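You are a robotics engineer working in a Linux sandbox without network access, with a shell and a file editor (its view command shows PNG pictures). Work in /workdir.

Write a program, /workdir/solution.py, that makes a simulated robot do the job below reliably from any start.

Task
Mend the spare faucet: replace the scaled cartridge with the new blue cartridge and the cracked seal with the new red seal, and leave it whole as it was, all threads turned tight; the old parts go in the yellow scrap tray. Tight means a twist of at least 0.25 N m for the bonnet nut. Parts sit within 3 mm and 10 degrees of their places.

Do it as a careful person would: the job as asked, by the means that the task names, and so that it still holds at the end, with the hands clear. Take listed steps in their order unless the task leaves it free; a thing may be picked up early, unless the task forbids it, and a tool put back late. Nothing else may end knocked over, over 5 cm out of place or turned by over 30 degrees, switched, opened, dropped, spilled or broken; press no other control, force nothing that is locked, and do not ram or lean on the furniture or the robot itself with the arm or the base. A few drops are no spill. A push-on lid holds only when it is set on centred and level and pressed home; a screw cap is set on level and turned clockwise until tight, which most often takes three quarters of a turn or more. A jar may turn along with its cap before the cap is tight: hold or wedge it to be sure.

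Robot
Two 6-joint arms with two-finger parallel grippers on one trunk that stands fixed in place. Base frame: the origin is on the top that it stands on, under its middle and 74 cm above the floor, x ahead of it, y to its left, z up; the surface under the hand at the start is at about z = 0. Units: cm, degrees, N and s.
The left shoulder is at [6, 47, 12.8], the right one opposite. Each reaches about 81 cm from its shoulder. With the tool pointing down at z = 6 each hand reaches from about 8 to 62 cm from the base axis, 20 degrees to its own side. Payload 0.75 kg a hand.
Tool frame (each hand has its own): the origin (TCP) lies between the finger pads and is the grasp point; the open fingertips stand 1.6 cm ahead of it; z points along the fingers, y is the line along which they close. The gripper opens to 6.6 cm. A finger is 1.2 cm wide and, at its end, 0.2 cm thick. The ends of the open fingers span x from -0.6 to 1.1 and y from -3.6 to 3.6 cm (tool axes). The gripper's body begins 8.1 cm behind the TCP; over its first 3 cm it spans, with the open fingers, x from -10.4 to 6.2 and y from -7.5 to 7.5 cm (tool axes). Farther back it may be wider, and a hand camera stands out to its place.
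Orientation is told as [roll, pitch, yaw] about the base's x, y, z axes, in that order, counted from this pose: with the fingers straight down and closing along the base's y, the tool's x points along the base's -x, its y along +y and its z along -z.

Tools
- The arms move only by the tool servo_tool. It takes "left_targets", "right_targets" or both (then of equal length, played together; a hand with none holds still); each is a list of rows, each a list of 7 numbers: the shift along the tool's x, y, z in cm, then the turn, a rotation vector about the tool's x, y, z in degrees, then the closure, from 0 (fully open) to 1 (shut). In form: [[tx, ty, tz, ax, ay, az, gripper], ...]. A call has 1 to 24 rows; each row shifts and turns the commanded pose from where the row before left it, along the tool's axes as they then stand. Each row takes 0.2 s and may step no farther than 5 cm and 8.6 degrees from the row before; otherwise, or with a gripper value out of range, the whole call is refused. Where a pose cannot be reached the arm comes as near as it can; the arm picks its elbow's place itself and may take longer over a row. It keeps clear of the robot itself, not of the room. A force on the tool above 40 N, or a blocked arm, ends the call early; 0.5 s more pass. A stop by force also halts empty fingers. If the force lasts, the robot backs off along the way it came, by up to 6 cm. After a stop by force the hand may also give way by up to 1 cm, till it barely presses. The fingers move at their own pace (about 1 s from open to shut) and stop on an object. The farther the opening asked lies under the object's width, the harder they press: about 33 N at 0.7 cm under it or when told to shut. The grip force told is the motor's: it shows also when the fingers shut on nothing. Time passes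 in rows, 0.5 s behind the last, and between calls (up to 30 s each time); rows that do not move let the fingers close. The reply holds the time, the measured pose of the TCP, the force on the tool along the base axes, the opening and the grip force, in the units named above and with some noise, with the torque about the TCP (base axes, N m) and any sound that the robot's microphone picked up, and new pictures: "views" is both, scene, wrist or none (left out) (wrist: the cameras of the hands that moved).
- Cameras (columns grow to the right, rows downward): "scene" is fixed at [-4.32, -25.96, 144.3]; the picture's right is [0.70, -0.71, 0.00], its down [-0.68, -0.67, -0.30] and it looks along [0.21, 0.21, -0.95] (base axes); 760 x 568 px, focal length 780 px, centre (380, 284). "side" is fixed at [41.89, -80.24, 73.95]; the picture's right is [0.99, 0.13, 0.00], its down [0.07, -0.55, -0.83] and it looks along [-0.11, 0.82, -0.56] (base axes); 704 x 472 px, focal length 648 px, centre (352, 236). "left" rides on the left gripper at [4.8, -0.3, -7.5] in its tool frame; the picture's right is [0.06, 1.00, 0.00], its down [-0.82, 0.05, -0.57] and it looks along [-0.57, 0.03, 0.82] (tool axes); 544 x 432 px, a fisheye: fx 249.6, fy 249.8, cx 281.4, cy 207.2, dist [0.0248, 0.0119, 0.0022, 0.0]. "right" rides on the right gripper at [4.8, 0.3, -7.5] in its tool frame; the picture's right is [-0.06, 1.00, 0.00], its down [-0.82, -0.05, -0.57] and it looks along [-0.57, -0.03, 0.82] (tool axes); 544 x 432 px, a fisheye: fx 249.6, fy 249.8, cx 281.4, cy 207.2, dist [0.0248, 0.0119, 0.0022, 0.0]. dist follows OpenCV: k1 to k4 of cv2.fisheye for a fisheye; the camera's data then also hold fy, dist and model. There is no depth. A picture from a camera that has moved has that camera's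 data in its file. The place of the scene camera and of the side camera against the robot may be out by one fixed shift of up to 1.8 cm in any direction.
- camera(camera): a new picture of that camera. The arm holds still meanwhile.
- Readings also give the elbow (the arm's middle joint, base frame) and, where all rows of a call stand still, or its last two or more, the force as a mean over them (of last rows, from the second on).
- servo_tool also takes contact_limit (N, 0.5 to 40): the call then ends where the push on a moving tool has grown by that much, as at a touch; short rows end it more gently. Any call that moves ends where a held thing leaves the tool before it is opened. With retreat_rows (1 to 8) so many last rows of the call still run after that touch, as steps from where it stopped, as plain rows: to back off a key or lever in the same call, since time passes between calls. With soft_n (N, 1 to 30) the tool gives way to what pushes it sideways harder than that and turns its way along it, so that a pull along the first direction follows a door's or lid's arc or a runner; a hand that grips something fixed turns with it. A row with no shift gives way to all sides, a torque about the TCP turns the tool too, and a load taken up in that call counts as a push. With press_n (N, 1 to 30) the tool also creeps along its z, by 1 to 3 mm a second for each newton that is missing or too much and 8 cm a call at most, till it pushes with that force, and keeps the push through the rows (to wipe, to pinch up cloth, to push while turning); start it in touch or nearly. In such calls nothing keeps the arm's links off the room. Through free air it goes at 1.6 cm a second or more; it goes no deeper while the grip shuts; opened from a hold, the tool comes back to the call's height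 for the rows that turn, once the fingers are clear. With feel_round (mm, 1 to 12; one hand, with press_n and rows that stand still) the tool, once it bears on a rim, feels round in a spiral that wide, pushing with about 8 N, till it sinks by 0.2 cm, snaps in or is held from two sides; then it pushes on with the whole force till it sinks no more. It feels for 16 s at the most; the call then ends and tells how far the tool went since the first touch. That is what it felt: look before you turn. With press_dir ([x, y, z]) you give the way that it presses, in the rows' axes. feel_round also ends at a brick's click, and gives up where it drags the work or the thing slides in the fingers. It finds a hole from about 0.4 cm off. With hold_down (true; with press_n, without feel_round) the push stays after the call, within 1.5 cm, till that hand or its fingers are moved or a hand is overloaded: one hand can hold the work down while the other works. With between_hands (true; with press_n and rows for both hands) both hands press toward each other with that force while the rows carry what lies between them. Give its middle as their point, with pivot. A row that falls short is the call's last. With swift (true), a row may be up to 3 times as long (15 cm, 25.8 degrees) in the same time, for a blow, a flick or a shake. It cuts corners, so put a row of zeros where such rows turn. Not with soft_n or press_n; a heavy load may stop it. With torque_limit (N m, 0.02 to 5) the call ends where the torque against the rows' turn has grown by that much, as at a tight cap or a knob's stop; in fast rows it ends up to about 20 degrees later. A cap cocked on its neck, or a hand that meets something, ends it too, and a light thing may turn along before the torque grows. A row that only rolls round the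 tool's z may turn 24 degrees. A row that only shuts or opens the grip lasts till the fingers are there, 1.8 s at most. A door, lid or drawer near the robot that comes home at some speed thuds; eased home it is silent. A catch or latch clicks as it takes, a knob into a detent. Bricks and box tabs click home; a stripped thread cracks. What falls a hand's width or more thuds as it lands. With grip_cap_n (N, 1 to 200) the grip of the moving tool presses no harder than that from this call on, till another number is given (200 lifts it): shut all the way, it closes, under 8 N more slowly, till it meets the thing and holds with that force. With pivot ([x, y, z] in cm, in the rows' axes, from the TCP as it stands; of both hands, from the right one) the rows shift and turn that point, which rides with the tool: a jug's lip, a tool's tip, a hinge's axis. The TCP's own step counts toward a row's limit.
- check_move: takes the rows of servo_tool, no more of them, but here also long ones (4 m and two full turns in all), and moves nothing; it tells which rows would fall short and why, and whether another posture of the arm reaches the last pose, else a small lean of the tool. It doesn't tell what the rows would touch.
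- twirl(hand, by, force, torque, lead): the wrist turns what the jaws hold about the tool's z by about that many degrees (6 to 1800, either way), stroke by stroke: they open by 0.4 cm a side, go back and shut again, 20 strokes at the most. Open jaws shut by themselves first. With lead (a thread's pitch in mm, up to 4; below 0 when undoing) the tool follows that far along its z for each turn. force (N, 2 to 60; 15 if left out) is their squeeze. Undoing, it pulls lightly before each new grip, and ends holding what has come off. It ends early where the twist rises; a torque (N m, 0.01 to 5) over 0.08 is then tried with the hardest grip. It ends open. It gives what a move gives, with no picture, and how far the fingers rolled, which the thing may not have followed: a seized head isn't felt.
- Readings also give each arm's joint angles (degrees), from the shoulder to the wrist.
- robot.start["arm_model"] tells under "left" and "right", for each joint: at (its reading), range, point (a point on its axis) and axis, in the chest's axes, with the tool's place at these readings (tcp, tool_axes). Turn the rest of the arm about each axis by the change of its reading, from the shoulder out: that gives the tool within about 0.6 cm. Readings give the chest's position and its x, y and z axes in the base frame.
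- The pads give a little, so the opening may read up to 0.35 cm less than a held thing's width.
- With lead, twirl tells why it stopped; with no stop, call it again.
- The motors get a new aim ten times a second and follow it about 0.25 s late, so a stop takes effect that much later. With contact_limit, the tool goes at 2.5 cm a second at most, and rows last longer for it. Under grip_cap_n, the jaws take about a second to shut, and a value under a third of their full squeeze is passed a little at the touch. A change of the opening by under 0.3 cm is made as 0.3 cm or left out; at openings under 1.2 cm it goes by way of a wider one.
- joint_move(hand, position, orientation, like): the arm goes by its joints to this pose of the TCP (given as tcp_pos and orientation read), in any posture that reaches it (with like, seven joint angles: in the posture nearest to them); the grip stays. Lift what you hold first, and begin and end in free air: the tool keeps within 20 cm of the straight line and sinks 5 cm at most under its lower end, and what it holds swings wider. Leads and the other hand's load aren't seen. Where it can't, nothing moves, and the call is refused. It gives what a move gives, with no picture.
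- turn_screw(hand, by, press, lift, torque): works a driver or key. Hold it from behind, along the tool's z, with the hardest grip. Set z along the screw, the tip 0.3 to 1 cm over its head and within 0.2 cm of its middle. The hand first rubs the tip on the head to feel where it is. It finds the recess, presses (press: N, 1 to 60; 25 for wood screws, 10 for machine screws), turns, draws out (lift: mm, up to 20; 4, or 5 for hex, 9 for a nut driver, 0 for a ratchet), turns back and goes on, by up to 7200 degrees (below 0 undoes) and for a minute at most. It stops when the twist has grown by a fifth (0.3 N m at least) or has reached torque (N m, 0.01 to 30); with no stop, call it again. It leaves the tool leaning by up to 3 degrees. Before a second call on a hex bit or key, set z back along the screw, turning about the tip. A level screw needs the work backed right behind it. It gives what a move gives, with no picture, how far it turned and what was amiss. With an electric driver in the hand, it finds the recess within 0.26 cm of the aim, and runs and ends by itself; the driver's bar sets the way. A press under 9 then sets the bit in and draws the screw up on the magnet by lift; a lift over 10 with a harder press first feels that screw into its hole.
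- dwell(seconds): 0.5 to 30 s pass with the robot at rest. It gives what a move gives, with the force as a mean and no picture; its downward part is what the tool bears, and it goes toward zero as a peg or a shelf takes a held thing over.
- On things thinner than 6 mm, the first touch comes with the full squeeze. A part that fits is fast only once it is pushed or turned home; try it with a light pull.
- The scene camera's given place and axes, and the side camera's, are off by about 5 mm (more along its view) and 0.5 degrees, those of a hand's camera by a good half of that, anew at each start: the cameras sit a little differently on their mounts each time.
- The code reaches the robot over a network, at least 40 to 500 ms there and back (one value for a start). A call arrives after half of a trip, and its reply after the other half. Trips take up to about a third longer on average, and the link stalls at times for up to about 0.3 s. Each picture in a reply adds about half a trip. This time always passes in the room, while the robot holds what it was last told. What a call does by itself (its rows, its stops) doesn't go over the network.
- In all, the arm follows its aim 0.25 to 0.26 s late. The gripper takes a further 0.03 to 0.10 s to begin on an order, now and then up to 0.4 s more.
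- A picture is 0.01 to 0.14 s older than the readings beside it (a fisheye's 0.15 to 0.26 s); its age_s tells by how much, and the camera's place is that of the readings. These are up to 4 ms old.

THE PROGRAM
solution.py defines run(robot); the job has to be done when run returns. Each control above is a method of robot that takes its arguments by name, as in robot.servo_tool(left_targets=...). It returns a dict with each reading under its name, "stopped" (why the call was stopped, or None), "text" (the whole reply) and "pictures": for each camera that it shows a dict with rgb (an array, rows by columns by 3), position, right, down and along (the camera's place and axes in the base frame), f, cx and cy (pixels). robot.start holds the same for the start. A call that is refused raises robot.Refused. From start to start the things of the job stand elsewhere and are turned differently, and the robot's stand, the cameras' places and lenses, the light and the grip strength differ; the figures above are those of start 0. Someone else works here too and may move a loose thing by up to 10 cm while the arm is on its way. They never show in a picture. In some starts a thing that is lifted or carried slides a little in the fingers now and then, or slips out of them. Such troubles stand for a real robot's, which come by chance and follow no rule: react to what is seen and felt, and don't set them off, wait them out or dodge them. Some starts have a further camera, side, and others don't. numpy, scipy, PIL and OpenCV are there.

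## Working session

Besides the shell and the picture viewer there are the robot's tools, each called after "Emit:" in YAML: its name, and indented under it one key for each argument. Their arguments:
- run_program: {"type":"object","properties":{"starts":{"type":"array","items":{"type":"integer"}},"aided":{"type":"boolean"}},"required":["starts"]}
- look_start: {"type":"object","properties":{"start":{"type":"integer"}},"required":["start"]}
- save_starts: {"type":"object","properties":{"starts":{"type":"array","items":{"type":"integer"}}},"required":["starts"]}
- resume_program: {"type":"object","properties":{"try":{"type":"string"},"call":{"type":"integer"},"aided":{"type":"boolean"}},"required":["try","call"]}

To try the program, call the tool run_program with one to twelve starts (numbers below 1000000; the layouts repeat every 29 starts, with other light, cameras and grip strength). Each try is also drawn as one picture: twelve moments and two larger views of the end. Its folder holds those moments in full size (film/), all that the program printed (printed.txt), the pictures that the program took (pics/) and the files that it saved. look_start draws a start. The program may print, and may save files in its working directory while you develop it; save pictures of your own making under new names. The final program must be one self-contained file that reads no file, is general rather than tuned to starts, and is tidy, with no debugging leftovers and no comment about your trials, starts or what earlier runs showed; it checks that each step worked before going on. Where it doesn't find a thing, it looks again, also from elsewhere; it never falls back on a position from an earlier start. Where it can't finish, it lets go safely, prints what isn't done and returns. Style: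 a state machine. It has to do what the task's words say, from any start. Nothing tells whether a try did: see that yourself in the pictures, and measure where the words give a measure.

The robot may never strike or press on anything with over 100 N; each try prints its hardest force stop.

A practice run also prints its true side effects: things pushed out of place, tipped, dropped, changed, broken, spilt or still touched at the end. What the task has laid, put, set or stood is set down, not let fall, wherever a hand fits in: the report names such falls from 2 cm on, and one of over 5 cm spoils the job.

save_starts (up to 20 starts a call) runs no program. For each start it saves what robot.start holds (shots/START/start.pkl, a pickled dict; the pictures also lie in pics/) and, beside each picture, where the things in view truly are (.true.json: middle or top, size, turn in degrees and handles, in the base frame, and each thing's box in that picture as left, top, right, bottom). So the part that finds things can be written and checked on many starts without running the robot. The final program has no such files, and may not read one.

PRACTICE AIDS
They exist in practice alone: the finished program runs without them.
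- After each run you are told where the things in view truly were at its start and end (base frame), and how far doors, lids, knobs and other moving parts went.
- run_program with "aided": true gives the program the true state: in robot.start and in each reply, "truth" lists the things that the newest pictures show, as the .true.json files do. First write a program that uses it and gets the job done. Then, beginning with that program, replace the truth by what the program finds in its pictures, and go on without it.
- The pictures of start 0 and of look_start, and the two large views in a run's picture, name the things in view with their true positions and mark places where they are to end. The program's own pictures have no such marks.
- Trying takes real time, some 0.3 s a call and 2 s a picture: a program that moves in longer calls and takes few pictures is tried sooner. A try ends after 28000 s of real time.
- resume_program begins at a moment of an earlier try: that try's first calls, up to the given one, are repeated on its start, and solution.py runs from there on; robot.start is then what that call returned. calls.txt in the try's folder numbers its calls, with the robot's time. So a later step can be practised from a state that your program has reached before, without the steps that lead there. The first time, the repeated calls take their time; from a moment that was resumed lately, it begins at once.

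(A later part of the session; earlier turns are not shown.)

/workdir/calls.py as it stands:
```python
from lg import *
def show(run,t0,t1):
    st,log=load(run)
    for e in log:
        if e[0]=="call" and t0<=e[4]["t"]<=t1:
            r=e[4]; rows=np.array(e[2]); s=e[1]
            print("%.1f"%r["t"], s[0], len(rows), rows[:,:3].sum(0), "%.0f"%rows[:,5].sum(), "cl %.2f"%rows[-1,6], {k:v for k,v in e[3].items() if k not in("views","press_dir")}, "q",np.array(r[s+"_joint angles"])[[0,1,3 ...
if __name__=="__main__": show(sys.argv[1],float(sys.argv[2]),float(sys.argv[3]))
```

```bash
cd /workdir; python3 calls.py 017_start10 140 162; echo; python3 calls.py 017_start5 250 266; grep -n "FELL\|TROUBLE\|RESULT" runs/017_start10/dbg.txt | head -40
```

```text
140.8 r 4 [-4.46  3.9  -0.09] -2 cl 1.00 {} q [ 56.9 -15.9 141.1   5.8  16.7 -13.7] [ -4.9  -18.49   9.89] w 2.93 [1.9, 0.1, 4.4] -0.05 
142.0 r 3 [ 4.14 -0.08 -4.34] -0 cl 0.00 {} q [ 55.7 -29.8 151.    5.7  19.4 -14.7] [ -7.6  -23.52  10.49] w 6.6 [2.8, 5.3, -0.4] 0.05 
143.6 r 5 [0. 0. 0.] 0 cl 0.00 {} q [ 55.6 -29.9 151.1   6.   19.5 -15.2] [ -7.63 -23.61  10.41] w 6.6 [2.5, 7.0, -1.3] 0.02 
145.6 r 6 [-2.32  0.26  0.7 ] 10 cl 0.00 {} q [ 57.7 -12.9 127.9  -0.3  53.2   1.9] [ -6.85 -22.1   11.12] w 6.6 [-3.2, -5.8, -3.0] 0.03 
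147.5 r 5 [-1.24 -1.    1.36] -15 cl 0.33 {} q [ 52.  -13.3 131.8  10.4  41.  -25.7] [ -5.24 -20.6   10.3 ] w 4.5 [2.3, 0.6, 4.8] 0.0 
149.1 r 4 [-0.1   0.13  5.32] 0 cl 0.33 {} q [ 53.4  -4.  133.1  12.4  30.2 -27.2] [ -4.63 -18.71   5.49] w 4.5 [0.9, 1.6, 4.9] 0.14 
150.3 r 3 [0.02 0.13 2.83] 0 cl 0.33 {} q [ 54.6   1.3 133.2  13.2  24.6 -26.9] [ -4.43 -17.66   2.91] w 4.5 [0.1, -0.2, 3.9] 0.08 
151.1 r 1 [ 0.09 -0.08  0.05] -0 cl 0.33 {} q [ 54.5   1.4 133.1  13.3  24.6 -27.1] [ -4.43 -17.65   2.87] w 4.49 [-4.0, -4.3, 5.0] 0.05 
151.8 r 1 [-0.28 -0.03 -0.52] 0 cl 0.33 {} q [ 54.3   1.4 133.   14.   25.1 -28.1] [ -4.49 -17.7    2.88] w 4.51 [0.4, 1.3, -1.6] 0.07 
152.6 r 1 [ 0.23 -0.03  0.47] 0 cl 0.33 {} q [ 54.4   1.5 133.   13.6  25.2 -27.4] [ -4.48 -17.69   2.87] w 4.49 [-4.6, -5.6, 5.7] -0.09 
153.6 r 2 [0.25 0.11 0.26] -0 cl 0.33 {'contact_limit': 22} q [ 54.4   1.5 132.9  13.5  25.1 -26.8] [ -4.46 -17.68   2.87] w 4.46 [-2.6, -5.4, 15.2] -0.12 
154.4 r 1 [-0.93 -0.14 -1.06] 0 cl 0.33 {} q [ 54.7   1.2 132.9  12.9  25.1 -25.8] [ -4.45 -17.59   3.04] w 4.5 [2.2, 2.1, -5.6] -0.04 
157.2 r 1 [0. 0. 0.] 0 cl 1.00 {'grip_cap_n': 10} q [ 54.7   1.1 132.9  13.4  25.3 -26.4] [ -4.55 -17.53   3.13] w 1.86 [1.0, 2.4, -0.6] 0.06 
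158.4 r 1 [0. 0. 0.] 0 cl 0.33 {} q [ 54.7   1.1 132.9  12.9  25.3 -25.5] [ -4.5  -17.57   3.14] w 4.45 [2.2, 3.7, -3.1] -0.05 
159.4 r 2 [-0.68 -0.26 -4.45] 0 cl 0.33 {} q [ 54.1  -6.7 132.3  10.4  33.  -23.4] [ -4.83 -18.7    7.18] w 4.45 [0.0, 0.4, -6.2] -0.05 
161.3 r 6 [-0.53  0.64 -3.27] 13 cl 0.00 {} q [ 57.7  -7.4 121.9   0.2  53.4   1.4] [ -5.37 -19.31  11.25] w 6.55 [-2.6, -7.4, -3.0] 0.02 

250.7 r 6 [ 3.05 -3.11 -1.03] -14 cl 0.33 {} q [ 28.   -5.5 123.   15.9  42.8 -35. ] [  2.   -26.83  10.74] w 4.5 [0.1, 0.3, 2.0] 0.0 
252.4 r 4 [ 0.52 -0.04  5.94] -0 cl 0.33 {} q [ 29.5   3.8 124.2  17.7  33.  -36.8] [  3.17 -25.51   5.24] w 4.5 [1.9, 1.1, 5.0] 0.12 
253.8 r 3 [-0.9  -0.32  2.44] -0 cl 0.33 {} q [ 30.3   8.5 123.4  19.3  28.8 -38. ] [  3.96 -24.48   2.91] w 4.5 [-6.7, -4.6, 2.3] 0.08 
254.7 r 1 [0.66 0.15 0.12] 0 cl 0.33 {} q [ 30.5   8.6 123.3  18.8  28.9 -37.5] [  3.94 -24.47   2.87] w 4.53 [-1.0, -0.6, 1.2] -0.03 
255.6 r 1 [-0.18 -0.03 -0.43] 0 cl 0.33 {} q [ 30.4   8.6 123.1  18.6  29.7 -37.5] [  3.79 -24.52   2.91] w 4.5 [-1.0, -1.2, -1.8] -0.03 
256.5 r 1 [ 0.2  -0.06  0.56] 1 cl 0.33 {} q [ 30.6   8.7 123.1  18.1  29.4 -36.5] [  3.84 -24.51   2.88] w 4.5 [-4.1, -3.6, 7.1] 0.05 
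257.6 r 1 [-0.03 -0.01 -0.04] -1 cl 0.33 {} q [ 30.5   8.7 123.1  18.3  29.4 -36.5] [  3.86 -24.52   2.89] w 4.47 [-4.3, -2.5, 5.9] -0.12 
258.7 r 2 [ 0.1  -0.05  0.14] 0 cl 0.33 {'contact_limit': 22} q [ 30.5   8.7 123.2  18.5  29.1 -36.5] [  3.89 -24.51   2.87] w 4.45 [-3.9, -3.2, 14.3] -0.08 
259.6 r 1 [-1.06 -0.19 -1.23] -0 cl 0.33 {} q [ 30.6   8.5 123.2  18.2  29.  -35.9] [  3.97 -24.47   2.98] w 4.5 [1.1, 0.3, -5.6] 0.04 
262.9 r 1 [0. 0. 0.] 0 cl 1.00 {'grip_cap_n': 10} q [ 30.6   8.1 123.   18.5  29.1 -36.6] [  4.09 -24.31   3.36] w 0.07 [1.4, 0.5, -2.8] 0.17 
264.4 r 1 [0. 0. 0.] 0 cl 0.33 {} q [ 30.6   8.1 123.   18.5  29.3 -36.5] [  4.06 -24.32   3.37] w 4.45 [-2.7, -1.2, -3.6] -0.08 
265.5 r 2 [-0.28  0.11 -4.46] 0 cl 0.33 {} q [ 29.6   0.6 123.2  16.5  35.5 -34.5] [  3.33 -25.42   7.58] w 4.45 [5.3, 3.7, -4.8] -0.07 
49:FELL new cartridge from [  0.63 -19.85   9.73] T [  2.57 -16.07   0.3 ] 28/90
126:RESULT new cartridge ['28/90']: 1 (83s) T [ -8.85 -26.18   4.1 ] -172/1
156:FELL new seal from [ -5.9  -20.58   8.72] T [ -4.4 -17.7   0.9] -174/0
175:TROUBLE recover the new seal was missed
194:TROUBLE recover the new seal was missed
212:TROUBLE recover the new seal was missed
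228:TROUBLE recover the new seal was missed
247:TROUBLE recover the new seal was missed
263:TROUBLE recover the new seal was missed
279:TROUBLE recover the new seal was missed
280:RESULT new seal ['-174/0']: 0 (108s) T [ -3.7 -17.    0.9] -175/0
```

```bash
cd /workdir; sed -n 1,281p src/a_base.py
```

```text
"""Mends the spare faucet: strips it, scraps the old seal and cartridge, fits the new ones and builds it up again.

The hand cameras find everything by fitting the parts' known shapes to picture edges. Lengths are in cm."""
import copy
import re
from collections import Counter, namedtuple

import cv2
import numpy as np
from scipy.spatial import cKDTree

UP = np.array([0.0, 0.0, 1.0])
FULL_OPEN = 6.6


class Trouble(Exception):
    """A step did not work out."""


# ---------------------------------------------------------------- geometry

def vec(*values):
    return np.array(values, float)


def rot(v):
    return cv2.Rodrigues(np.asarray(v, float))[0]


def rot_vector(R):
    return cv2.Rodrigues(np.ascontiguousarray(R))[0].ravel()


def rot_y(degrees):
    return rot([0, np.radians(degrees), 0])


def rot_z(degrees):
    return rot([0, 0, np.radians(degrees)])


def nearest_rotation(M):
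    u, _, v = np.linalg.svd(M)
    return u @ v


def unit(v):
    return v / (np.linalg.norm(v, axis=-1, keepdims=True) + 1e-9)


def wrap(degrees, period=360):
    return (degrees + period / 2) % period - period / 2


def bearing(v):
    return np.degrees(np.arctan2(v[1], v[0]))


def level_length(v):
    return np.hypot(v[..., 0], v[..., 1])


def grid(*axes):
    return np.stack(np.meshgrid(*axes, indexing="ij"), -1).reshape(-1, len(axes)).astype(float)


def attitude(heading, lean=0.0):
    """Tool axes: fingers down, their tips swung by `lean` toward `heading`, the jaws closing level."""
    return rot_z(heading) @ rot_y(-lean) @ np.diag([-1.0, 1.0, -1.0])


class Pose(namedtuple("Pose", "p R")):
    """A position and three axes."""

    def __matmul__(self, other):
        return Pose(self.place(other.p), self.R @ other.R)

    def inverse(self):
        return Pose(-self.p @ self.R, self.R.T)

    def place(self, points):
        return points @ self.R.T + self.p

    def local(self, points):
        return (points - self.p) @ self.R

    def plus(self, shift):
        return Pose(self.p + shift, self.R)

    def changed(self, change):
        return Pose(self.p + change[:3], rot(change[3:]) @ self.R)

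    def change_from(self, other):
        return np.r_[self.p - other.p, rot_vector(self.R @ other.R.T)]

    def at_height(self, z):
        return Pose(vec(self.p[0], self.p[1], z), self.R)

    def back(self, distance):
        return self.plus(-distance * self.R[:, 2])

    @property
    def yaw(self):
        return bearing(self.R[:, 1]) - 90

    @property
    def tilt(self):
        return np.degrees(np.arccos(np.clip(self.R[2, 2], -1, 1)))


def upright(x=0.0, y=0.0, z=0.0, yaw=0.0):
    return Pose(vec(x, y, z), rot_z(yaw))


def read_pose(reply, side):
    roll, pitch, yaw = reply[side + "_orientation"]
    return Pose(vec(*reply[side + "_tcp_pos"]), rot_z(yaw) @ rot_y(pitch) @ rot([np.radians(roll), 0, 0]) @ attitude(0))


class Kinematics:
    """The arm's six turning joints, as robot.start describes them."""
    JOINTS = [0, 1, 3, 4, 5, 6]

    def __init__(self, start, side):
        model = start["arm_model"][side]
        chest = np.array(start["chest position"])
        self.home = np.radians(model["at"])[self.JOINTS]
        self.limits = np.radians(model["range"])[self.JOINTS]
        self.points = np.array(model["point"])[self.JOINTS] + chest
        self.axes = unit(np.array(model["axis"])[self.JOINTS])
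        self.tool = Pose(np.array(model["tcp"]) + chest, nearest_rotation(np.array(model["tool_axes"]).T))

    def forward(self, q):
        """The tool's pose and its Jacobian."""
        R, t, axes, points = np.eye(3), np.zeros(3), np.empty((6, 3)), np.empty((6, 3))
        for i in range(6):
            axes[i], points[i] = R @ self.axes[i], R @ self.points[i] + t
            R = R @ rot(self.axes[i] * (q[i] - self.home[i]))
            t = points[i] - R @ self.points[i]
        pose = Pose(t, R) @ self.tool
        return pose, np.vstack([np.cross(axes, pose.p - points).T, axes.T])

    def inverse(self, pose, q):
        """Joint angles near q for a pose, and by how much they miss it."""
        q, scale = np.array(q, float), vec(1, 1, 1, 20, 20, 20)
        for _ in range(30):
            now, J = self.forward(q)
            miss, J = scale * pose.change_from(now), scale[:, None] * J
            if np.abs(miss).max() < 2e-3:
                break
            step = np.linalg.solve(J.T @ J + 0.3 * np.eye(6), J.T @ miss)
            q += step * min(1.0, 0.4 / np.abs(step).max())
            q[2] = max(q[2], np.radians(14))
        return q, np.linalg.norm(miss)


# ---------------------------------------------------------------- pictures

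def sample(image, uv):
    """Bilinear values of a picture at pixel positions of any shape; zero outside it."""
    flat = uv.reshape(-1, 2)
    table = np.zeros((-(-max(len(flat), 1) // 1024) * 1024, 2), np.float32)
    table[:len(flat)] = np.clip(flat, -9, 9999)
    out = cv2.remap(image, table.reshape(-1, 1024, 2), None, cv2.INTER_LINEAR)
    return out.reshape(-1, *image.shape[2:])[:len(flat)].reshape(*uv.shape[:-1], *image.shape[2:])


def profiles(image, uv, normal, steps):
    return sample(image, uv[:, None] + steps[None, :, None] * normal[:, None])


def peak_centre(strength, steps):
    """Where along each profile its strongest rise lies, to a fraction of a pixel."""
    top = np.maximum(strength - 0.4 * strength.max(1, keepdims=True), 0) * (strength > 0)
    return (top * steps).sum(1) / (top.sum(1) + 1e-6)


# One finger's corners in the tool frame, y counted outward from its pad: back, tip, tip, pad's edge.
FINGER = np.array([[1.108, 1.6, -0.501], [0.876, 0.0, 1.614], [-0.161, 0.0, 1.617], [-0.722, 0.052, -1.141]])


class View:
    """One picture, the maps drawn from it, and its camera (axes: right, down, along)."""

    def __init__(self, picture):
        axes = np.array([picture["right"], picture["down"], picture["along"]], float).T
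        self.pose = Pose(vec(*picture["position"]), nearest_rotation(axes))
        self.focal = vec(picture["f"], picture.get("fy", picture["f"]))
        self.centre = vec(picture["cx"], picture["cy"]) - 0.5
        self.dist = picture.get("dist")
        self.rgb = np.asarray(picture["rgb"], np.float32)
        self.crisp, self.soft = (cv2.GaussianBlur(self.rgb, (0, 0), blur) for blur in (0.7, 1.0))
        red, green, blue = cv2.split(self.soft)
        self.value = np.maximum(np.maximum(red, green), blue)
        self.warmth = (red - blue) / (red + blue + 20)
        level = np.percentile(self.value[::6, ::6], 85)
        dark = (self.value < 22) | ((self.value < 0.3 * level) & (self.warmth < 0.25))
        self.lit = 1 - cv2.dilate(dark.astype(np.uint8), np.ones((5, 5), np.uint8)).astype(np.float32)
        gx, gy = (cv2.Sobel(self.soft, -1, *way, scale=0.125) for way in ((1, 0), (0, 1)))
        xx, yy, xy = (cv2.GaussianBlur((a * b).sum(-1), (0, 0), 0.8) for a, b in ((gx, gx), (gy, gy), (gx, gy)))
        self.noise = max(1.0, 1.5 * float(np.sqrt(np.percentile((xx + yy)[::4, ::4], 55))))
        self.grain = np.dstack([xx - yy, 2 * xy]) / (xx + yy + (1.5 * self.noise) ** 2)[..., None]
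        self.clear = np.ones_like(self.value)

    def posed(self, pose):
        """The same picture, with the camera's pose given in another frame."""
        other = copy.copy(self)
        other.pose = pose
        return other

    def mask_hand(self, mount, width):
        """Leaves out the fingers and the dark corners; `mount` is the camera's pose in the tool frame."""
        cv2.circle(self.clear, tuple(int(v) for v in self.centre), 480, 0.0, 400)
        for sign in (-1, 1):
            back, tip, heel, root = self.posed(mount).project((FINGER + [0, width / 2, 0]) * [1, sign, 1])
            shape = np.int32([back, tip, heel, root, 5 * root - 4 * heel, back + [600 * sign, 600], back + [600 * sign, 0]])
            cv2.fillPoly(self.clear, [shape], 0.0)
            cv2.polylines(self.clear, [shape], True, 0.0, 6)

    def _bend(self, angle):
        k, a = self.dist, angle * angle
        return 1 + a * (k[0] + a * (k[1] + a * (k[2] + a * k[3])))

    def project(self, points):
        X = self.pose.local(points)
        if self.dist is None:
            return X[..., :2] / np.maximum(X[..., 2:], 1e-3) * self.focal + self.centre
        radius = level_length(X) + 1e-9
        angle = np.arctan2(radius, X[..., 2])
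        return X[..., :2] * (angle * self._bend(angle) / radius)[..., None] * self.focal + self.centre

    def at_height(self, uv, z):
        """Where the rays through these pixels meet a level plane."""
        m = (np.asarray(uv, float) - self.centre) / self.focal
        radius = np.linalg.norm(m, axis=-1, keepdims=True) + 1e-9
        angle = np.arctan(radius)
        for _ in range(0 if self.dist is None else 8):
            angle = radius / self._bend(angle)
        rays = np.concatenate([m * np.sin(angle) / radius, np.cos(angle)], -1) @ self.pose.R.T
        return self.pose.p + rays * (z - self.pose.p[2]) / np.minimum(rays[..., 2:], -1e-3)

    def slope(self, points):
        """Pixels of the points, and how they move for each cm of shift."""
        uv = self.project(points)
        return uv, np.stack([self.project(points + 1e-3 * e) - uv for e in np.eye(3)], -1) * 1e3

    def edge_frame(self, points, tangents, outward):
        """Pixels of edge points, their outward normals in the picture, and how far they move along these per cm."""
        uv, slope = self.slope(points)
        along = unit(np.einsum("nij,nj->ni", slope, tangents))
        normal = np.c_[along[:, 1], -along[:, 0]]
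        normal *= np.where(np.einsum("ni,nij,nj->n", normal, slope, outward) < 0, -1, 1)[:, None]
        return uv, normal, np.einsum("ni,nij->nj", normal, slope)


def fit_mount(view, width):
    """For a view posed in the tool frame: the camera position at which the fingers' outline fits, and how well."""
    points, tangents, outward = [], [], []
    for sign in (-1, 1):
        corner = (FINGER + [0, width / 2, 0]) * [1, sign, 1]
        for a, b, t, out in ((1, 0, np.linspace(0.12, 1, 14), [1, 0, 1]), (1, 2, np.linspace(0.2, 0.8, 8), [0, -sign, 0]),
                             (2, 3, np.linspace(0.08, 1, 14), [0, -sign, 0])):
            points.append(corner[a] + t[:, None] * (corner[b] - corner[a]))
            tangents.append(np.tile(corner[b] - corner[a], (len(t), 1)))
            outward.append(np.tile(out, (len(t), 1)))
    points, tangents, outward = np.vstack(points), np.vstack(tangents), np.vstack(outward)
    normal, (uv, slope) = view.edge_frame(points, tangents, outward)[1], view.slope(points)
    span = np.arange(-0.8, 0.81, 0.08)
    shifts = grid(span, span, span[::2])
    moved = uv + (shifts @ slope.reshape(-1, 3).T).reshape(len(shifts), -1, 2)
    level = np.log(view.value + 15)
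    inner = sample(level, moved - 2.5 * normal)
    score = np.clip(sample(level, moved + 2.5 * normal) - inner, -0.3, 0.7).sum(1) - 0.5 * inner.sum(1)
    shift, steps = shifts[score.argmax()], np.arange(-4, 4.1, 0.5)
    for scale in (2.0, 0.8, 0.8):
        uv, normal, gain = view.edge_frame(points + shift, tangents, outward)
        grey = profiles(view.rgb, uv, normal, steps).mean(-1)
        miss = peak_centre(grey[:, 2:] - grey[:, :-2], steps[1:-1])
        weight = np.clip((grey[:, -3:] - grey[:, :3]).mean(1) / 25, 0, 1) ** 2 / (1 + (miss / scale) ** 2)
        shift = shift + np.linalg.solve(gain.T @ (gain * weight[:, None]) + np.eye(3), gain.T @ (weight * miss))
    return view.pose.p - shift, weight.mean()
```

```bash
cd /workdir; for s in 0 2 3 7 13 11 14 15 6 5; do echo "--- $s"; grep -n "FELL\|TROUBLE\|RESULT" runs/017_start$s/dbg.txt | cut -c1-150 | awk '{k=$0; sub(/^[0-9]+:/,"",k); if(k==p){c++} else {if(c)print "   (x" c+1 ")"; c=0; print} p=k} END{if(c)print "   (x" c+1 ")"}'; done
```

```text
--- 0
34:FELL lever from [-1.15 20.08 12.99] T [-6.74 19.38  0.7 ] 128/178
109:TROUBLE recover the lever is not where it was
   (x2)
220:TROUBLE recover the left hand was held up
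341:TROUBLE recover the left hand does not find the lever
352:TROUBLE recover the right hand cannot get at the lever
465:TROUBLE recover the left hand does not find the lever
475:TROUBLE recover the right hand cannot get at the lever
476:RESULT lever ['128/178']: 0 (949s) T [-5.39 21.82  0.2 ] 17/90
--- 2
31:FELL lever from [ -1.87 -12.16  12.55] T [ -5.43 -18.33   0.7 ] -174/178
71:TROUBLE recover the right hand cannot get at the lever
98:TROUBLE recover the left hand cannot get at the lever
194:TROUBLE recover the lever is not where it was
216:TROUBLE recover the right hand cannot get at the lever
227:TROUBLE recover the left hand cannot get at the lever
237:TROUBLE recover the right hand cannot get at the lever
248:TROUBLE recover the left hand cannot get at the lever
249:RESULT lever ['-174/178']: 0 (436s) T [ -5.43 -18.33   0.7 ] -174/178
265:FELL dome from [ -0.87 -18.72  13.83] T [-15.2 -40.   -0.8] -103/90
327:TROUBLE recover the dome is not where it was
   (x7)
407:RESULT dome ['-103/90']: 0 (101s) T [-15.2 -40.   -0.8] -103/90
--- 3
31:FELL lever from [-0.77 20.24 10.09] T [-4.25 19.69  0.2 ] -178/90
103:TROUBLE recover the lever is not where it was
   (x3)
318:TROUBLE recover the lever was missed
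446:RESULT lever ['-178/90']: 5 (933s) T [-7.12 18.82  3.3 ] -158/10
--- 7
34:FELL lever from [-8.34 21.14 11.34] T [-9.05 24.8  -1.2 ] -100/18
66:RESULT lever ['-100/18']: 1 (50s) T [-8.99 24.89  2.  ] -99/19
67:FELL lever from [-8.96 17.39 15.7 ] T [-5.49 18.82  0.2 ] 17/90
116:RESULT lever ['17/90']: 1 (53s) T [-7.44 20.37  2.2 ] -29/19
117:FELL lever from [-1.63 21.82  7.34] T [-2.15 23.45 -0.5 ] -54/58
215:TROUBLE recover the lever is not where it was
   (x2)
429:TROUBLE recover the left hand does not find the lever
507:TROUBLE recover the lever is not where it was
   (x4)
744:RESULT lever ['-54/58']: 0 (1495s) T [-2.15 23.45 -0.5 ] -54/58
--- 13
30:FELL lever from [  2.73 -14.51  15.14] T [ -1.12 -15.64   0.7 ] -123/178
113:RESULT lever ['-123/178']: 1 (104s) T [  5.37 -13.74   2.8 ] 119/12
114:FELL lever from [ -2.54 -15.21  13.64] T [ -1.39 -10.64  -0.4 ] 34/11
124:TROUBLE recover the right hand cannot get at the lever
219:TROUBLE recover the left hand cannot get at the lever
243:TROUBLE recover the right hand cannot get at the lever
263:TROUBLE recover the left hand cannot get at the lever
271:TROUBLE recover the right hand cannot get at the lever
281:TROUBLE recover the left hand cannot get at the lever
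289:TROUBLE recover the right hand cannot get at the lever
290:RESULT lever ['34/11']: 0 (352s) T [ -1.39 -10.64  -0.4 ] 34/11
304:FELL dome from [ -4.22 -12.72   9.44] T [ -3.8 -21.9  -0.2] 142/142
409:TROUBLE recover the right hand does not find the dome
430:TROUBLE recover the left hand cannot get at the dome
535:TROUBLE recover the right hand does not find the dome
555:TROUBLE recover the left hand cannot get at the dome
660:TROUBLE recover the right hand does not find the dome
703:TROUBLE recover the left hand cannot get at the dome
795:TROUBLE recover the right hand does not find the dome
796:RESULT dome ['142/142']: 0 (544s) T [ -3.8 -21.9  -0.2] 142/142
--- 11
147:FELL bonnet nut from [-5.82 11.56 11.39] T [-9.3 11.6  0.3] -161/90
156:TROUBLE recover the left hand cannot get at the bonnet nut
166:TROUBLE recover the right hand cannot get at the bonnet nut
175:TROUBLE recover the left hand cannot get at the bonnet nut
185:TROUBLE recover the right hand cannot get at the bonnet nut
194:TROUBLE recover the left hand cannot get at the bonnet nut
204:TROUBLE recover the right hand cannot get at the bonnet nut
213:TROUBLE recover the left hand cannot get at the bonnet nut
214:RESULT bonnet nut ['-161/90']: 0 (70s) T [-9.3 11.6  0.3] -161/90
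--- 14
132:TROUBLE nut_off the bonnet nut slipped from the hand
209:FELL cracked seal from [-1.77 21.36 15.98] T [ 0.6 26.3  0.9] -173/180
276:TROUBLE recover the left hand cannot get at the cracked seal
355:TROUBLE recover the right hand does not find the cracked seal
373:TROUBLE recover the left hand cannot get at the cracked seal
455:TROUBLE recover the right hand does not find the cracked seal
533:TROUBLE recover the left hand does not find the cracked seal
565:TROUBLE recover the cracked seal is not where it was
573:TROUBLE recover the left hand cannot get at the cracked seal
574:RESULT cracked seal ['-173/180']: 0 (467s) T(old) [ 0.6 26.3  0.9] -173/180
--- 15
215:FELL cracked seal from [ 1.96 16.2   4.43] T [ 2.6 11.5  0.9] -16/0
235:TROUBLE recover the cracked seal was missed
243:TROUBLE recover the left hand cannot get at the cracked seal
286:TROUBLE recover the cracked seal is not where it was
318:TROUBLE recover the left hand cannot get at the cracked seal
381:TROUBLE recover the right hand does not find the cracked seal
389:TROUBLE recover the left hand cannot get at the cracked seal
452:TROUBLE recover the right hand does not find the cracked seal
453:RESULT cracked seal ['-16/0']: 0 (311s) T [ 2.8 11.3  0.9] -30/0
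--- 6
45:FELL new cartridge from [  2.91 -14.33  15.  ] T [ -5.74 -14.35   0.3 ] -19/90
129:RESULT new cartridge ['-19/90']: 1 (86s) T [ -9.25 -26.52   4.2 ] 9/1
131:FELL new cartridge from [ -1.36 -19.23  14.59] T [ -0.03 -16.07   0.3 ] -120/90
210:RESULT new cartridge ['-120/90']: 1 (76s) T [ -8.53 -25.83   4.2 ] 117/0
241:FELL new seal from [ -5.4  -19.67  13.55] T [ -4.7 -23.6   0.6] -179/38
263:TROUBLE recover the new seal is not where it was
   (x7)
357:RESULT new seal ['-179/38']: 0 (69s) T [ -4.7 -23.6   0.6] -179/38
--- 5
51:FELL new cartridge from [ -4.95 -20.56   8.83] T [  0.82 -18.42   0.9 ] 56/90
161:RESULT new cartridge ['56/90']: 1 (117s) T [ -8.74 -26.44   4.3 ] 15/1
163:FELL new cartridge from [  4.57 -22.46  13.42] T [ -1.29 -24.22   0.4 ] 54/90
219:RESULT new cartridge ['54/90']: 1 (66s) T [  7.35 -21.29   3.8 ] -178/1
250:FELL new seal from [  3.58 -21.78  16.96] T [  3.8 -24.4   0.9] 124/0
269:TROUBLE recover the new seal was missed
   (x7)
384:RESULT new seal ['124/0']: 0 (139s) T [  3.7 -23.8   0.9] 115/0
```

```bash
cd /workdir; grep -l "slipped from the hand" runs/*/dbg.txt; for f in $(grep -l "slipped from the hand" runs/*/dbg.txt); do echo "--- $f"; grep -B4 -A6 "slipped from the hand" $f | grep -v "marks\|check \|mount" | cut -c1-200 | head -14; done 2>/dev/null | head -150
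```

```text
runs/008_start2/dbg.txt
runs/008_start26/dbg.txt
runs/008_start9/dbg.txt
runs/010_start13/dbg.txt
runs/010_start15/dbg.txt
runs/010_start16/dbg.txt
runs/010_start18/dbg.txt
runs/010_start2/dbg.txt
runs/010_start21/dbg.txt
runs/010_start28/dbg.txt
runs/010_start4/dbg.txt
runs/010_start9/dbg.txt
runs/011_start4/dbg.txt
runs/011_start49/dbg.txt
runs/011_start9/dbg.txt
runs/014_start36/dbg.txt
runs/014_start41/dbg.txt
runs/016_start207/dbg.txt
runs/017_start14/dbg.txt
runs/017_start23/dbg.txt
--- runs/008_start2/dbg.txt
  faucet 0.51 [ 0.22 -0.33] -1.4 shift [-0.01  0.01  0.06] T [ 0.2  -0.35] -2
  settle [ 0.03  0.05 -0.  ] [-0.36 -0.24 -0.36]
== seized cracked seal t 163.6 #102 l [ 0.19 -0.5  14.34] h-59 l21 w 2.88 F [6.6, -11.0, 1.0] -0.04
   TEXT #103 ['stopped in row 7 (left hand): the held thing left the tool; the commanded pose is now the measured one']
TROUBLE scrap_seal the cracked seal slipped from the hand
###### scrap_seal 2 t 166.1 #103
== find cracked seal t 167.3 #104 l [ 0.1  -0.35 16.09] h-58 l21 w 4.26 F [2.1, -4.1, 3.0] 0.01
  faucet 0.53 [ 0.19 -0.34] -1.6 shift [-0.01  0.02  0.01] T [ 0.2  -0.35] -2
  gauge cracked seal 0.67 [ 0.05  0.04 12.32] tilt 0.7 T [ 0.2 -0.4 12.3] 6/0
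--- runs/008_start26/dbg.txt
  settle [ 0.03  0.04 -0.13] [ 0.82  0.04 -0.17]
  settle [ 0.02  0.01 -0.04] [0.66 0.18 0.18]
== seized cracked seal t 212.7 #123 l [ 0.17 -0.26 14.47] h-63 l14 w 2.86 F [1.1, -2.1, 5.0] 0.01
   TEXT #124 ['stopped in row 1 (left hand): the held thing left the tool; the commanded pose is now the measured one']
TROUBLE scrap_seal the cracked seal slipped from the hand
###### scrap_seal 2 t 213.6 #124
== find cracked seal t 215.1 #125 l [ 0.12 -0.14 14.67] h-63 l14 w 4.21 F [0.7, -3.5, 1.3] 0.01
  faucet 0.53 [0.01 0.02] 0.2 shift [ 0.01 -0.03  0.01] T [0. 0.] 0
  gauge cracked seal 0.49 [-0.01  0.17 12.59] tilt 1.0 T [ 0.1  0.  12.3] -3/0
TROUBLE scrap_seal the cracked seal is not seen in the tray
--- runs/008_start9/dbg.txt
== pulled off t 158.4 #73 l [-0.16  0.25 19.08] h-63 l19 w 4.29 F [1.0, -4.4, -4.8] 0.04
  chose 96 of 127 room 1.8 twist 38
   TEXT #75 ['heard: thud', 'stopped in row 10 (left hand): the held thing left the tool; the commanded pose is now the measured one']
TROUBLE nut_off the bonnet nut slipped from the hand
###### nut_off 2 t 162.3 #75
== find bonnet nut t 164.4 #76 l [-0.   25.31 12.79] h-11 l20 w 5.69 F [-1.7, 1.4, -1.4] -0.11
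  chose 0 of 45 room 6.8 twist 0
  SEARCH bonnet nut 3 False 0.18 [ 5.34 25.2   0.71] 1 0.17 [ 5.05 25.34  1.26] 14 T [-0.3 16.6  0.9] -48/180
--
  settle [ 0.08  0.06 -0.21] [ 0.07 -0.23 -0.11]
  settle [ 0.02  0.08 -0.03] [0.15 0.04 0.35]
== seized cracked seal t 202.4 #95 l [ 0.13 -0.22 14.07] h-63 l14 w 2.92 F [7.1, -12.9, 2.5] -0.03
   TEXT #96 ['stopped in row 6 (left hand): the held thing left the tool; the commanded pose is now the measured one']
TROUBLE scrap_seal the cracked seal slipped from the hand
--- runs/010_start13/dbg.txt
== pulled off t 20.0 #10 r [-0.12 -0.03 18.71] h0 l19 w 2.69 F [0.2, -1.3, -5.2] 0.07
  chose 986 of 1361 room 2.8 twist 0
   TEXT #12 ['stopped in row 11 (right hand): the held thing left the tool; the commanded pose is now the measured one']
TROUBLE lever_off the lever slipped from the hand
###### lever_off 2 t 24.1 #12
== find lever t 25.7 #13 r [  7.21 -17.15  10.02] h34 l29 w 4.11 F [-0.7, -1.5, -1.3] -0.05
  chose 0 of 45 room 9.3 twist 0
--- runs/010_start15/dbg.txt
  loose tray 0.66 [ 8.05 20.57  0.82] -0/0 moved [-0.18  0.22  0.04] T [ 8.  20.5  0.9] 0/0
  settle [ 0.05 -0.02 -0.03] [-0.12 -0.16  0.07]
  sink [-0.01  0.06 -0.03]
   TEXT #98 ['stopped in row 2 (left hand): the held thing left the tool; the commanded pose is now the measured one']
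TROUBLE scrap_seal the cracked seal slipped from the hand
###### scrap_seal 2 t 166.6 #98
== find cracked seal t 168.0 #99 l [ 9.19 19.26  3.16] h-24 l30 w 4.05 F [0.4, 0.7, 1.7] -0.03
  chose 0 of 45 room 6.2 twist 0
  SEARCH cracked seal 3 0 0.72 [ 7.58 20.3   1.36] 3 0.72 [ 7.6  20.3   1.34] 7 T [ 7.6 20.3  1.3] -5/0
--- runs/010_start16/dbg.txt
  settle [0.03 0.02 0.15] [-0.48 -0.3   0.15]
   TEXT #25 ['heard: pop']
== seized dome t 39.4 #25 l [-0.03 -0.08 13.2 ] h-63 l19 w 5.15 F [1.4, -2.5, -0.9] -0.01
   TEXT #26 ['stopped in row 7 (left hand): the held thing left the tool; the commanded pose is now the measured one']
TROUBLE dome_off the dome slipped from the hand
###### dome_off 2 t 41.8 #26
== find dome t 43.5 #27 l [-0.15  0.21 17.25] h-63 l18 w 6.55 F [-3.1, 5.6, -1.8] 0.03
  faucet 0.38 [ 0.02 -0.02] 0.0 shift [-0.   -0.01  0.01] T [0. 0.] 0
  gauge dome 0.76 [ 0.03 -0.01  9.99] tilt 0.3 T [ 0.  0. 10.] 5/0
--
  settle [-0.02 -0.14  0.02] [ 0.12 -0.03 -0.29]
  settle [-0.02 -0.01 -0.08] [0.66 0.21 0.09]
== seized cracked seal t 185.3 #107 l [ 0.25 -0.59 13.92] h-64 l30 w 2.62 F [3.5, -5.9, 0.3] -0.03
   TEXT #108 ['stopped in row 6 (left hand): the held thing left the tool; the commanded pose is now the measured one']
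--- runs/010_start18/dbg.txt
  settle [0.12 0.01 0.03] [-0.13 -0.25  0.34]
  settle [ 0.   -0.03  0.02] [-0.11  0.09  0.01]
== seized cracked seal t 159.7 #93 l [ 0.53 -0.8  13.84] h-58 l29 w 2.46 F [2.1, -3.3, 0.2] 0.03
   TEXT #94 ['stopped in row 6 (left hand): the held thing left the tool; the commanded pose is now the measured one']
TROUBLE scrap_seal the cracked seal slipped from the hand
###### scrap_seal 2 t 162.3 #94
== find cracked seal t 163.7 #95 l [ 0.45 -0.87 15.59] h-58 l31 w 3.86 F [2.1, -4.1, 1.3] 0.01
  faucet 0.44 [0.01 0.01] 0.1 shift [ 0.   -0.02  0.03] T [0. 0.] 0
  gauge cracked seal 0.39 [-0.12  0.25 12.63] tilt 0.2 T [ 0.1  0.  12.3] 4/0
--- runs/010_start2/dbg.txt
  settle [ 0.11 -0.1   0.25] [-0.38 -0.19  0.53]
  settle [-0.   -0.03 -0.08] [-0.21 -0.01 -0.02]
== seized cracked seal t 172.7 #107 l [ 0.43 -0.55 14.18] h-59 l30 w 2.43 F [4.2, -5.3, -0.2] 0.0
   TEXT #108 ['stopped in row 6 (left hand): the held thing left the tool; the commanded pose is now the measured one']
TROUBLE scrap_seal the cracked seal slipped from the hand
###### scrap_seal 2 t 175.0 #108
== find cracked seal t 176.2 #109 l [ 0.41 -0.51 15.58] h-59 l31 w 3.87 F [-0.7, -0.3, -0.6] 0.0
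  faucet 0.50 [0.05 0.04] -0.1 shift [ 0.06  0.02 -0.02] T [0. 0.] 0
  gauge cracked seal 0.60 [ 0.02  0.1  12.31] tilt 1.1 T [ 0.   0.1 12.3] -1/0
--- runs/010_start21/dbg.txt
  held bonnet nut 0.72 [-0.   -0.14 11.61] tilt 0.6 slid [-0. -0.  0.] T [ 0.   0.  11.6] -169/0
  held bonnet nut 0.72 [-0.01 -0.13 11.61] tilt 0.6 slid [ 0.  0. -0.] T [ 0.   0.  11.6] -169/0
  faucet 0.48 [ 0.04 -0.17] 0.1 shift [-0.03  0.03  0.  ] T [0. 0.] 0
   TEXT #76 ['stopped in row 10 (right hand): the held thing left the tool; the commanded pose is now the measured one']
TROUBLE nut_off the bonnet nut slipped from the hand
###### nut_off 2 t 130.5 #76
== find bonnet nut t 132.5 #77 r [ 0.06 -0.09 19.5 ] h55 l19 w 5.83 F [-4.4, -5.1, -4.4] -0.02
  faucet 0.36 [ 0.03 -0.13] 0.0 shift [-0.    0.04 -0.03] T [0. 0.] 0
  gauge bonnet nut 0.69 [-0.02 -0.   10.93] tilt 0.3 T [ 0.   0.  10.9] -169/0
--- runs/010_start28/dbg.txt
  held cracked seal 0.74 [ 6.79 20.25  8.16] tilt 0.7 slid [ 0.02 -0.   -0.03] T [ 7.  20.1  8.1] 55/1
  loose tray 0.72 [ 7.98 20.59  0.63] 1/0 moved [-0.13 -0.04 -0.21] T [ 8.  20.5  0.9] 0/0
  settle [ 0.06  0.1  -0.17] [ 0.2   0.24 -0.31]
  sink [0.02 0.02 0.03]
TROUBLE scrap_seal the cracked seal slipped from the hand
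###### scrap_seal 2 t 175.3 #112
== find cracked seal t 176.5 #113 l [ 7.75 18.92  3.22] h-11 l30 w 4.07 F [-1.8, -0.3, 8.6] -0.23
  chose 0 of 45 room 6.4 twist 0
  SEARCH cracked seal 3 0 0.65 [ 6.7  20.14  1.19] 2 0.64 [ 6.7  20.14  1.21] -5 T [ 6.7 20.1  1.3] 71/0
--- runs/010_start4/dbg.txt
  settle [-0.06  0.12  0.05] [ 0.1  -0.07  0.11]
  sink [-0.04  0.04  0.01]
  sink [-0.29  0.16 -0.54]
   TEXT #112 ['stopped in row 1 (left hand): the held thing left the tool; the commanded pose is now the measured one']
TROUBLE scrap_seal the cracked seal slipped from the hand
###### scrap_seal 2 t 195.0 #112
== find cracked seal t 196.7 #113 l [ 9.57 19.7   3.39] h-29 l29 w 4.03 F [-0.8, -0.6, 0.6] 0.01
  chose 0 of 45 room 6.1 twist 0
  SEARCH cracked seal 3 0 0.53 [ 8.16 20.82  1.43] 3 0.52 [ 8.16 20.82  1.43] 3 T [ 8.2 20.8  1.3] 14/0
--- runs/010_start9/dbg.txt
== pulled off t 228.0 #119 l [ 0.3  -0.52 18.56] h-63 l31 w 2.69 F [0.9, -2.0, -5.5] -0.03
  chose 0 of 45 room 9.9 twist 0
   TEXT #121 ['heard: thud', 'stopped in row 7 (left hand): the held thing left the tool; the commanded pose is now the measured one']
TROUBLE scrap_seal the cracked seal slipped from the hand
###### scrap_seal 2 t 232.1 #121
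== find cracked seal t 233.7 #122 l [ 5.47 22.18 20.92] h-40 l11 w 4.13 F [0.8, -1.3, 0.2] 0.01
  chose 0 of 45 room 5.8 twist 0
  SEARCH cracked seal 3 0 0.85 [ 8.33 17.76  1.37] -1 0.23 [ 4.92 25.58  1.24] 4 T [ 8.3 17.8  1.3] -120/0
--- runs/011_start4/dbg.txt
== pulled off t 17.8 #11 l [ 0.05  0.13 18.47] h0 l19 w 2.7 F [0.0, -0.6, -6.3] -0.02
  chose 170 of 579 room 2.2 twist 40
   TEXT #13 ['stopped in row 14 (left hand): the held thing left the tool; the commanded pose is now the measured one']
TROUBLE lever_off the lever slipped from the hand
###### lever_off 2 t 22.2 #13
== find lever t 23.8 #14 l [-4.03 10.87 19.3 ] h-76 l29 w 4.08 F [-0.8, 0.4, -1.0] 0.05
  chose 0 of 45 room 7.9 twist 0
--- runs/011_start49/dbg.txt
  settled [-0.14  0.1   0.05]
== reached 0.13: [ 0.54 -0.21  0.1 ] t 203.6 #140 l [ 0.59 -0.26 14.36] h-62 l30 w 3.69 F [1.2, -0.8, 2.2] 0.01
== seized cracked seal t 205.0 #141 l [ 0.33 -0.38 14.36] h-62 l30 w 2.73 F [-3.5, 5.2, 0.9] -0.02
   TEXT #142 ['stopped in row 5 (left hand): the held thing left the tool; the commanded pose is now the measured one']
TROUBLE scrap_seal the cracked seal slipped from the hand
###### scrap_seal 2 t 207.0 #142
== find cracked seal t 208.9 #143 l [ 0.18 -0.57 15.37] h-61 l32 w 4.16 F [3.2, -5.9, 1.3] -0.02
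  faucet 0.49 [ 0.02 -0.03] 0.1 shift [-0.01 -0.03  0.  ] T [ 0.  -0.1] 0
  seal red [-0.05 -0.05 -0.04] T [-0.1 -0.1 12.3] 14/0
--- runs/011_start9/dbg.txt
  held new cartridge 0.74 [ -9.34 -13.95   2.38] tilt 0.2 slid [ 0.04 -0.02  1.14] T [ -9.35 -13.79   2.  ] -177/1
  chose 2018 of 2225 room 3.0 twist 99
   TEXT #188 ['heard: thud', 'stopped in row 9 (right hand): the held thing left the tool; the commanded pose is now the measured one']
```

```bash
cd /workdir; sed -n 265,345p runs/017_start2/dbg.txt | grep -v "check \|mount" | cut -c1-200
```

```text
FELL dome from [ -0.87 -18.72  13.83] T [-15.2 -40.   -0.8] -103/90
###### recover 8 t 476.9 #86
== find dome t 476.9 #86 r [ -2.76 -16.04  16.94] h16 l34 w 6.57 F [-2.1, -6.6, -2.8] 0.12
  chose 0 of 45 room 7.8 twist 0
  marks right [122  52  32] change [ 0.04  0.02 -0.05] [-0.16  0.09  0.12] of 227 surprise 0.4
  SEARCH dome 3 0 0.17 [ -4.61 -20.25   0.86] -0 0.12 [ -0.72 -21.49   0.9 ] -3 T [-15.2 -40.   -0.8] -103/90
  SEARCH dome 3 90 0.33 [ -2.84 -20.84   3.52] -6 0.30 [ -2.83 -20.79   3.53] -5 T [-15.2 -40.   -0.8] -103/90
  SEARCH dome 3 180 0.20 [ -5.2  -20.88   5.08] -179 0.16 [ -0.4  -20.03   5.08] -178 T [-15.2 -40.   -0.8] -103/90
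  chose 0 of 45 room 9.9 twist 49
  marks right [133  37  45] change [-0.01 -0.04 -0.05] [-0.29  0.14 -0.1 ] of 235 surprise 0.3
  SEARCH dome 12 0 0.24 [ -8.86 -10.48   0.89] -1 0.24 [ -8.87 -10.49   0.88] -2 T [-15.2 -40.   -0.8] -103/90
  SEARCH dome 12 90 0.78 [-11.39 -18.57   2.64] 3 0.74 [-11.38 -19.12   2.64] 2 T [-15.2 -40.   -0.8] -103/90
  SEARCH dome 12 180 0.52 [-13.93 -19.2    4.21] -183 0.25 [ -8.88 -25.1    5.1 ] -186 T [-15.2 -40.   -0.8] -103/90
  chose 0 of 45 room 9.9 twist 0
  marks right [172  32  90] change [-0.1  -0.01  0.08] [ 0.41 -0.14  0.05] of 326 surprise 1.2
  SEARCH dome 3 0 0.23 [-10.1  -19.52   0.85] 3 0.20 [-10.12 -19.55   0.87] 3 T [-15.2 -40.   -0.8] -103/90
  SEARCH dome 3 90 0.24 [ -8.75 -20.57   3.54] -15 0.23 [ -8.83 -19.25   3.54] 4 T [-15.2 -40.   -0.8] -103/90
  SEARCH dome 3 180 0.18 [-10.69 -19.73   5.06] -173 0.17 [-10.77 -19.72   5.12] -179 T [-15.2 -40.   -0.8] -103/90
  chose 1 of 45 room 9.9 twist 13
  marks right [163  60  48] change [ 0.06  0.02 -0.1 ] [ 0.04 -0.1   0.02] of 300 surprise 0.4
  SEARCH dome 12 0 0.21 [ -4.87 -24.28   0.88] 2 0.20 [ -4.89 -24.25   0.9 ] 1 T [-15.2 -40.   -0.8] -103/90
  SEARCH dome 12 90 0.51 [-15.4  -22.21   2.67] -180 0.44 [-15.41 -22.4    2.66] -180 T [-15.2 -40.   -0.8] -103/90
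  SEARCH dome 12 180 0.20 [ -4.65 -25.91   5.1 ] -189 0.19 [ -4.64 -25.86   5.07] -171 T [-15.2 -40.   -0.8] -103/90
  chose 0 of 45 room 9.9 twist 0
  marks right [136  33  90] change [-0.07  0.01  0.01] [-0.01 -0.   -0.12] of 278 surprise 0.2
  SEARCH dome 3 0 0.22 [ -9.57 -23.19   0.88] 1 0.20 [ -9.63 -23.24   0.9 ] -5 T [-15.2 -40.   -0.8] -103/90
  SEARCH dome 3 90 0.42 [ -9.68 -28.8    3.51] -89 0.31 [ -8.4  -25.43   3.43] -41 T [-15.2 -40.   -0.8] -103/90
  SEARCH dome 3 180 0.20 [-10.62 -23.56   5.02] -189 0.20 [-10.9  -23.58   5.08] -179 T [-15.2 -40.   -0.8] -103/90
  chose 0 of 45 room 9.9 twist 0
  marks right [170  78  48] change [ 0.03 -0.06 -0.02] [-0.12 -0.04  0.04] of 311 surprise 0.1
  SEARCH dome 12 0 0.23 [  2.94 -21.58   0.91] -1 0.23 [ -3.54 -22.13   0.89] 0 T [-15.2 -40.   -0.8] -103/90
  SEARCH dome 12 90 0.50 [-15.42 -19.19   2.6 ] -180 0.50 [-15.42 -19.38   2.63] -178 T [-15.2 -40.   -0.8] -103/90
  SEARCH dome 12 180 0.26 [ -3.9  -22.97   5.07] -180 0.26 [ -3.9  -22.97   5.07] -180 T [-15.2 -40.   -0.8] -103/90
  chose 0 of 45 room 9.9 twist 0
  marks right [161  32  90] change [-0.03  0.02  0.01] [0.04 0.07 0.05] of 315 surprise 0.1
  SEARCH dome 3 0 0.19 [ -9.81 -20.14   0.87] -1 0.18 [ -9.84 -20.19   0.87] 4 T [-15.2 -40.   -0.8] -103/90
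  SEARCH dome 3 90 0.37 [ -7.96 -21.71   3.51] -42 0.27 [ -8.6  -20.71   3.6 ] -3 T [-15.2 -40.   -0.8] -103/90
  SEARCH dome 3 180 0.18 [-10.55 -20.48   4.98] -187 0.18 [-10.53 -20.46   4.99] -179 T [-15.2 -40.   -0.8] -103/90
  chose 0 of 45 room 9.9 twist 0
  marks right [196  32  90] change [-0.03 -0.05  0.06] [-0.01  0.    0.01] of 346 surprise 0.2
  SEARCH dome 12 0 0.37 [ -3.93 -26.19   0.86] -0 0.35 [ -4.01 -26.21   0.88] 3 T [-15.2 -40.   -0.8] -103/90
  SEARCH dome 12 90 0.41 [ -4.1  -28.89   3.53] -87 0.36 [ -2.52 -28.88   3.47] -92 T [-15.2 -40.   -0.8] -103/90
  SEARCH dome 12 180 0.18 [-11.3  -24.11   5.05] -178 0.14 [-11.37 -24.02   5.09] -179 T [-15.2 -40.   -0.8] -103/90
  chose 0 of 45 room 9.9 twist 0
  marks right [139  12   7] change [ 0.13  0.08 -0.13] [-0.05  0.   -0.04] of 177 surprise 1.4
  SEARCH dome 3 0 0.49 [ -2.64 -26.68   0.77] -4 0.48 [ -2.68 -26.66   0.78] -7 T [-15.2 -40.   -0.8] -103/90
  SEARCH dome 3 90 0.44 [ -2.47 -25.13   3.46] 89 0.44 [ -2.77 -25.12   3.49] -270 T [-15.2 -40.   -0.8] -103/90
  SEARCH dome 3 180 0.22 [ -4.2  -26.83   5.06] -180 0.20 [ -7.1  -29.26   4.19] -183 T [-15.2 -40.   -0.8] -103/90
  chose 0 of 24 room 0.4 twist 27
  marks right [127  42  23] change [ 0.01 -0.04  0.03] [ 0.07 -0.08 -0.04] of 227 surprise 0.2
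  loose dome 0.36 [ -2.51 -27.6    0.49] -4/0 moved [ 0.14 -0.92 -0.28] T [-15.2 -40.   -0.8] -103/90
  loose dome 0.11 [ -2.75 -26.58   0.77] -4/0 moved [-0.24  1.02  0.28] T [-15.2 -40.   -0.8] -103/90
TROUBLE recover the dome is not where it was
###### recover 9 t 532.4 #107
== find dome t 532.4 #107 r [ -2.94 -28.22   6.48] h52 l19 w 6.57 F [-2.1, -2.5, 1.6] -0.02
  chose 0 of 45 room 9.9 twist 0
  marks right [135   0   2] change [ 0.02  0.02 -0.04] [-0.09  0.07  0.01] of 153 surprise 0.1
  SEARCH dome 3 0 0.45 [ -2.56 -26.78   0.84] 6 0.45 [ -2.51 -26.79   0.79] 7 T [-15.2 -40.   -0.8] -103/90
  SEARCH dome 3 90 0.40 [ -0.19 -25.25   3.55] -267 0.39 [ -0.13 -25.24   3.49] -267 T [-15.2 -40.   -0.8] -103/90
  SEARCH dome 3 180 0.23 [ -0.73 -27.13   5.08] -183 0.17 [ -0.79 -27.15   5.08] -181 T [-15.2 -40.   -0.8] -103/90
  chose 0 of 24 room 0.6 twist 39
  marks right [110  40  33] change [ 0.04 -0.    0.1 ] [ 0.21  0.13 -0.14] of 228 surprise 0.5
  loose dome 0.32 [ -2.3  -27.98   0.67] 5/1 moved [ 0.27 -1.2  -0.18] T [-15.2 -40.   -0.8] -103/90
TROUBLE recover the dome is not where it was
###### recover 10 t 538.0 #111
== find dome t 538.0 #111 r [ -3.64 -29.24  12.06] h61 l20 w 6.57 F [-0.3, 0.0, 2.6] 0.02
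  chose 0 of 45 room 9.9 twist 0
  marks right [138   5   5] change [ 0.02 -0.01 -0.02] [-0.18 -0.04  0.13] of 164 surprise 0.1
```

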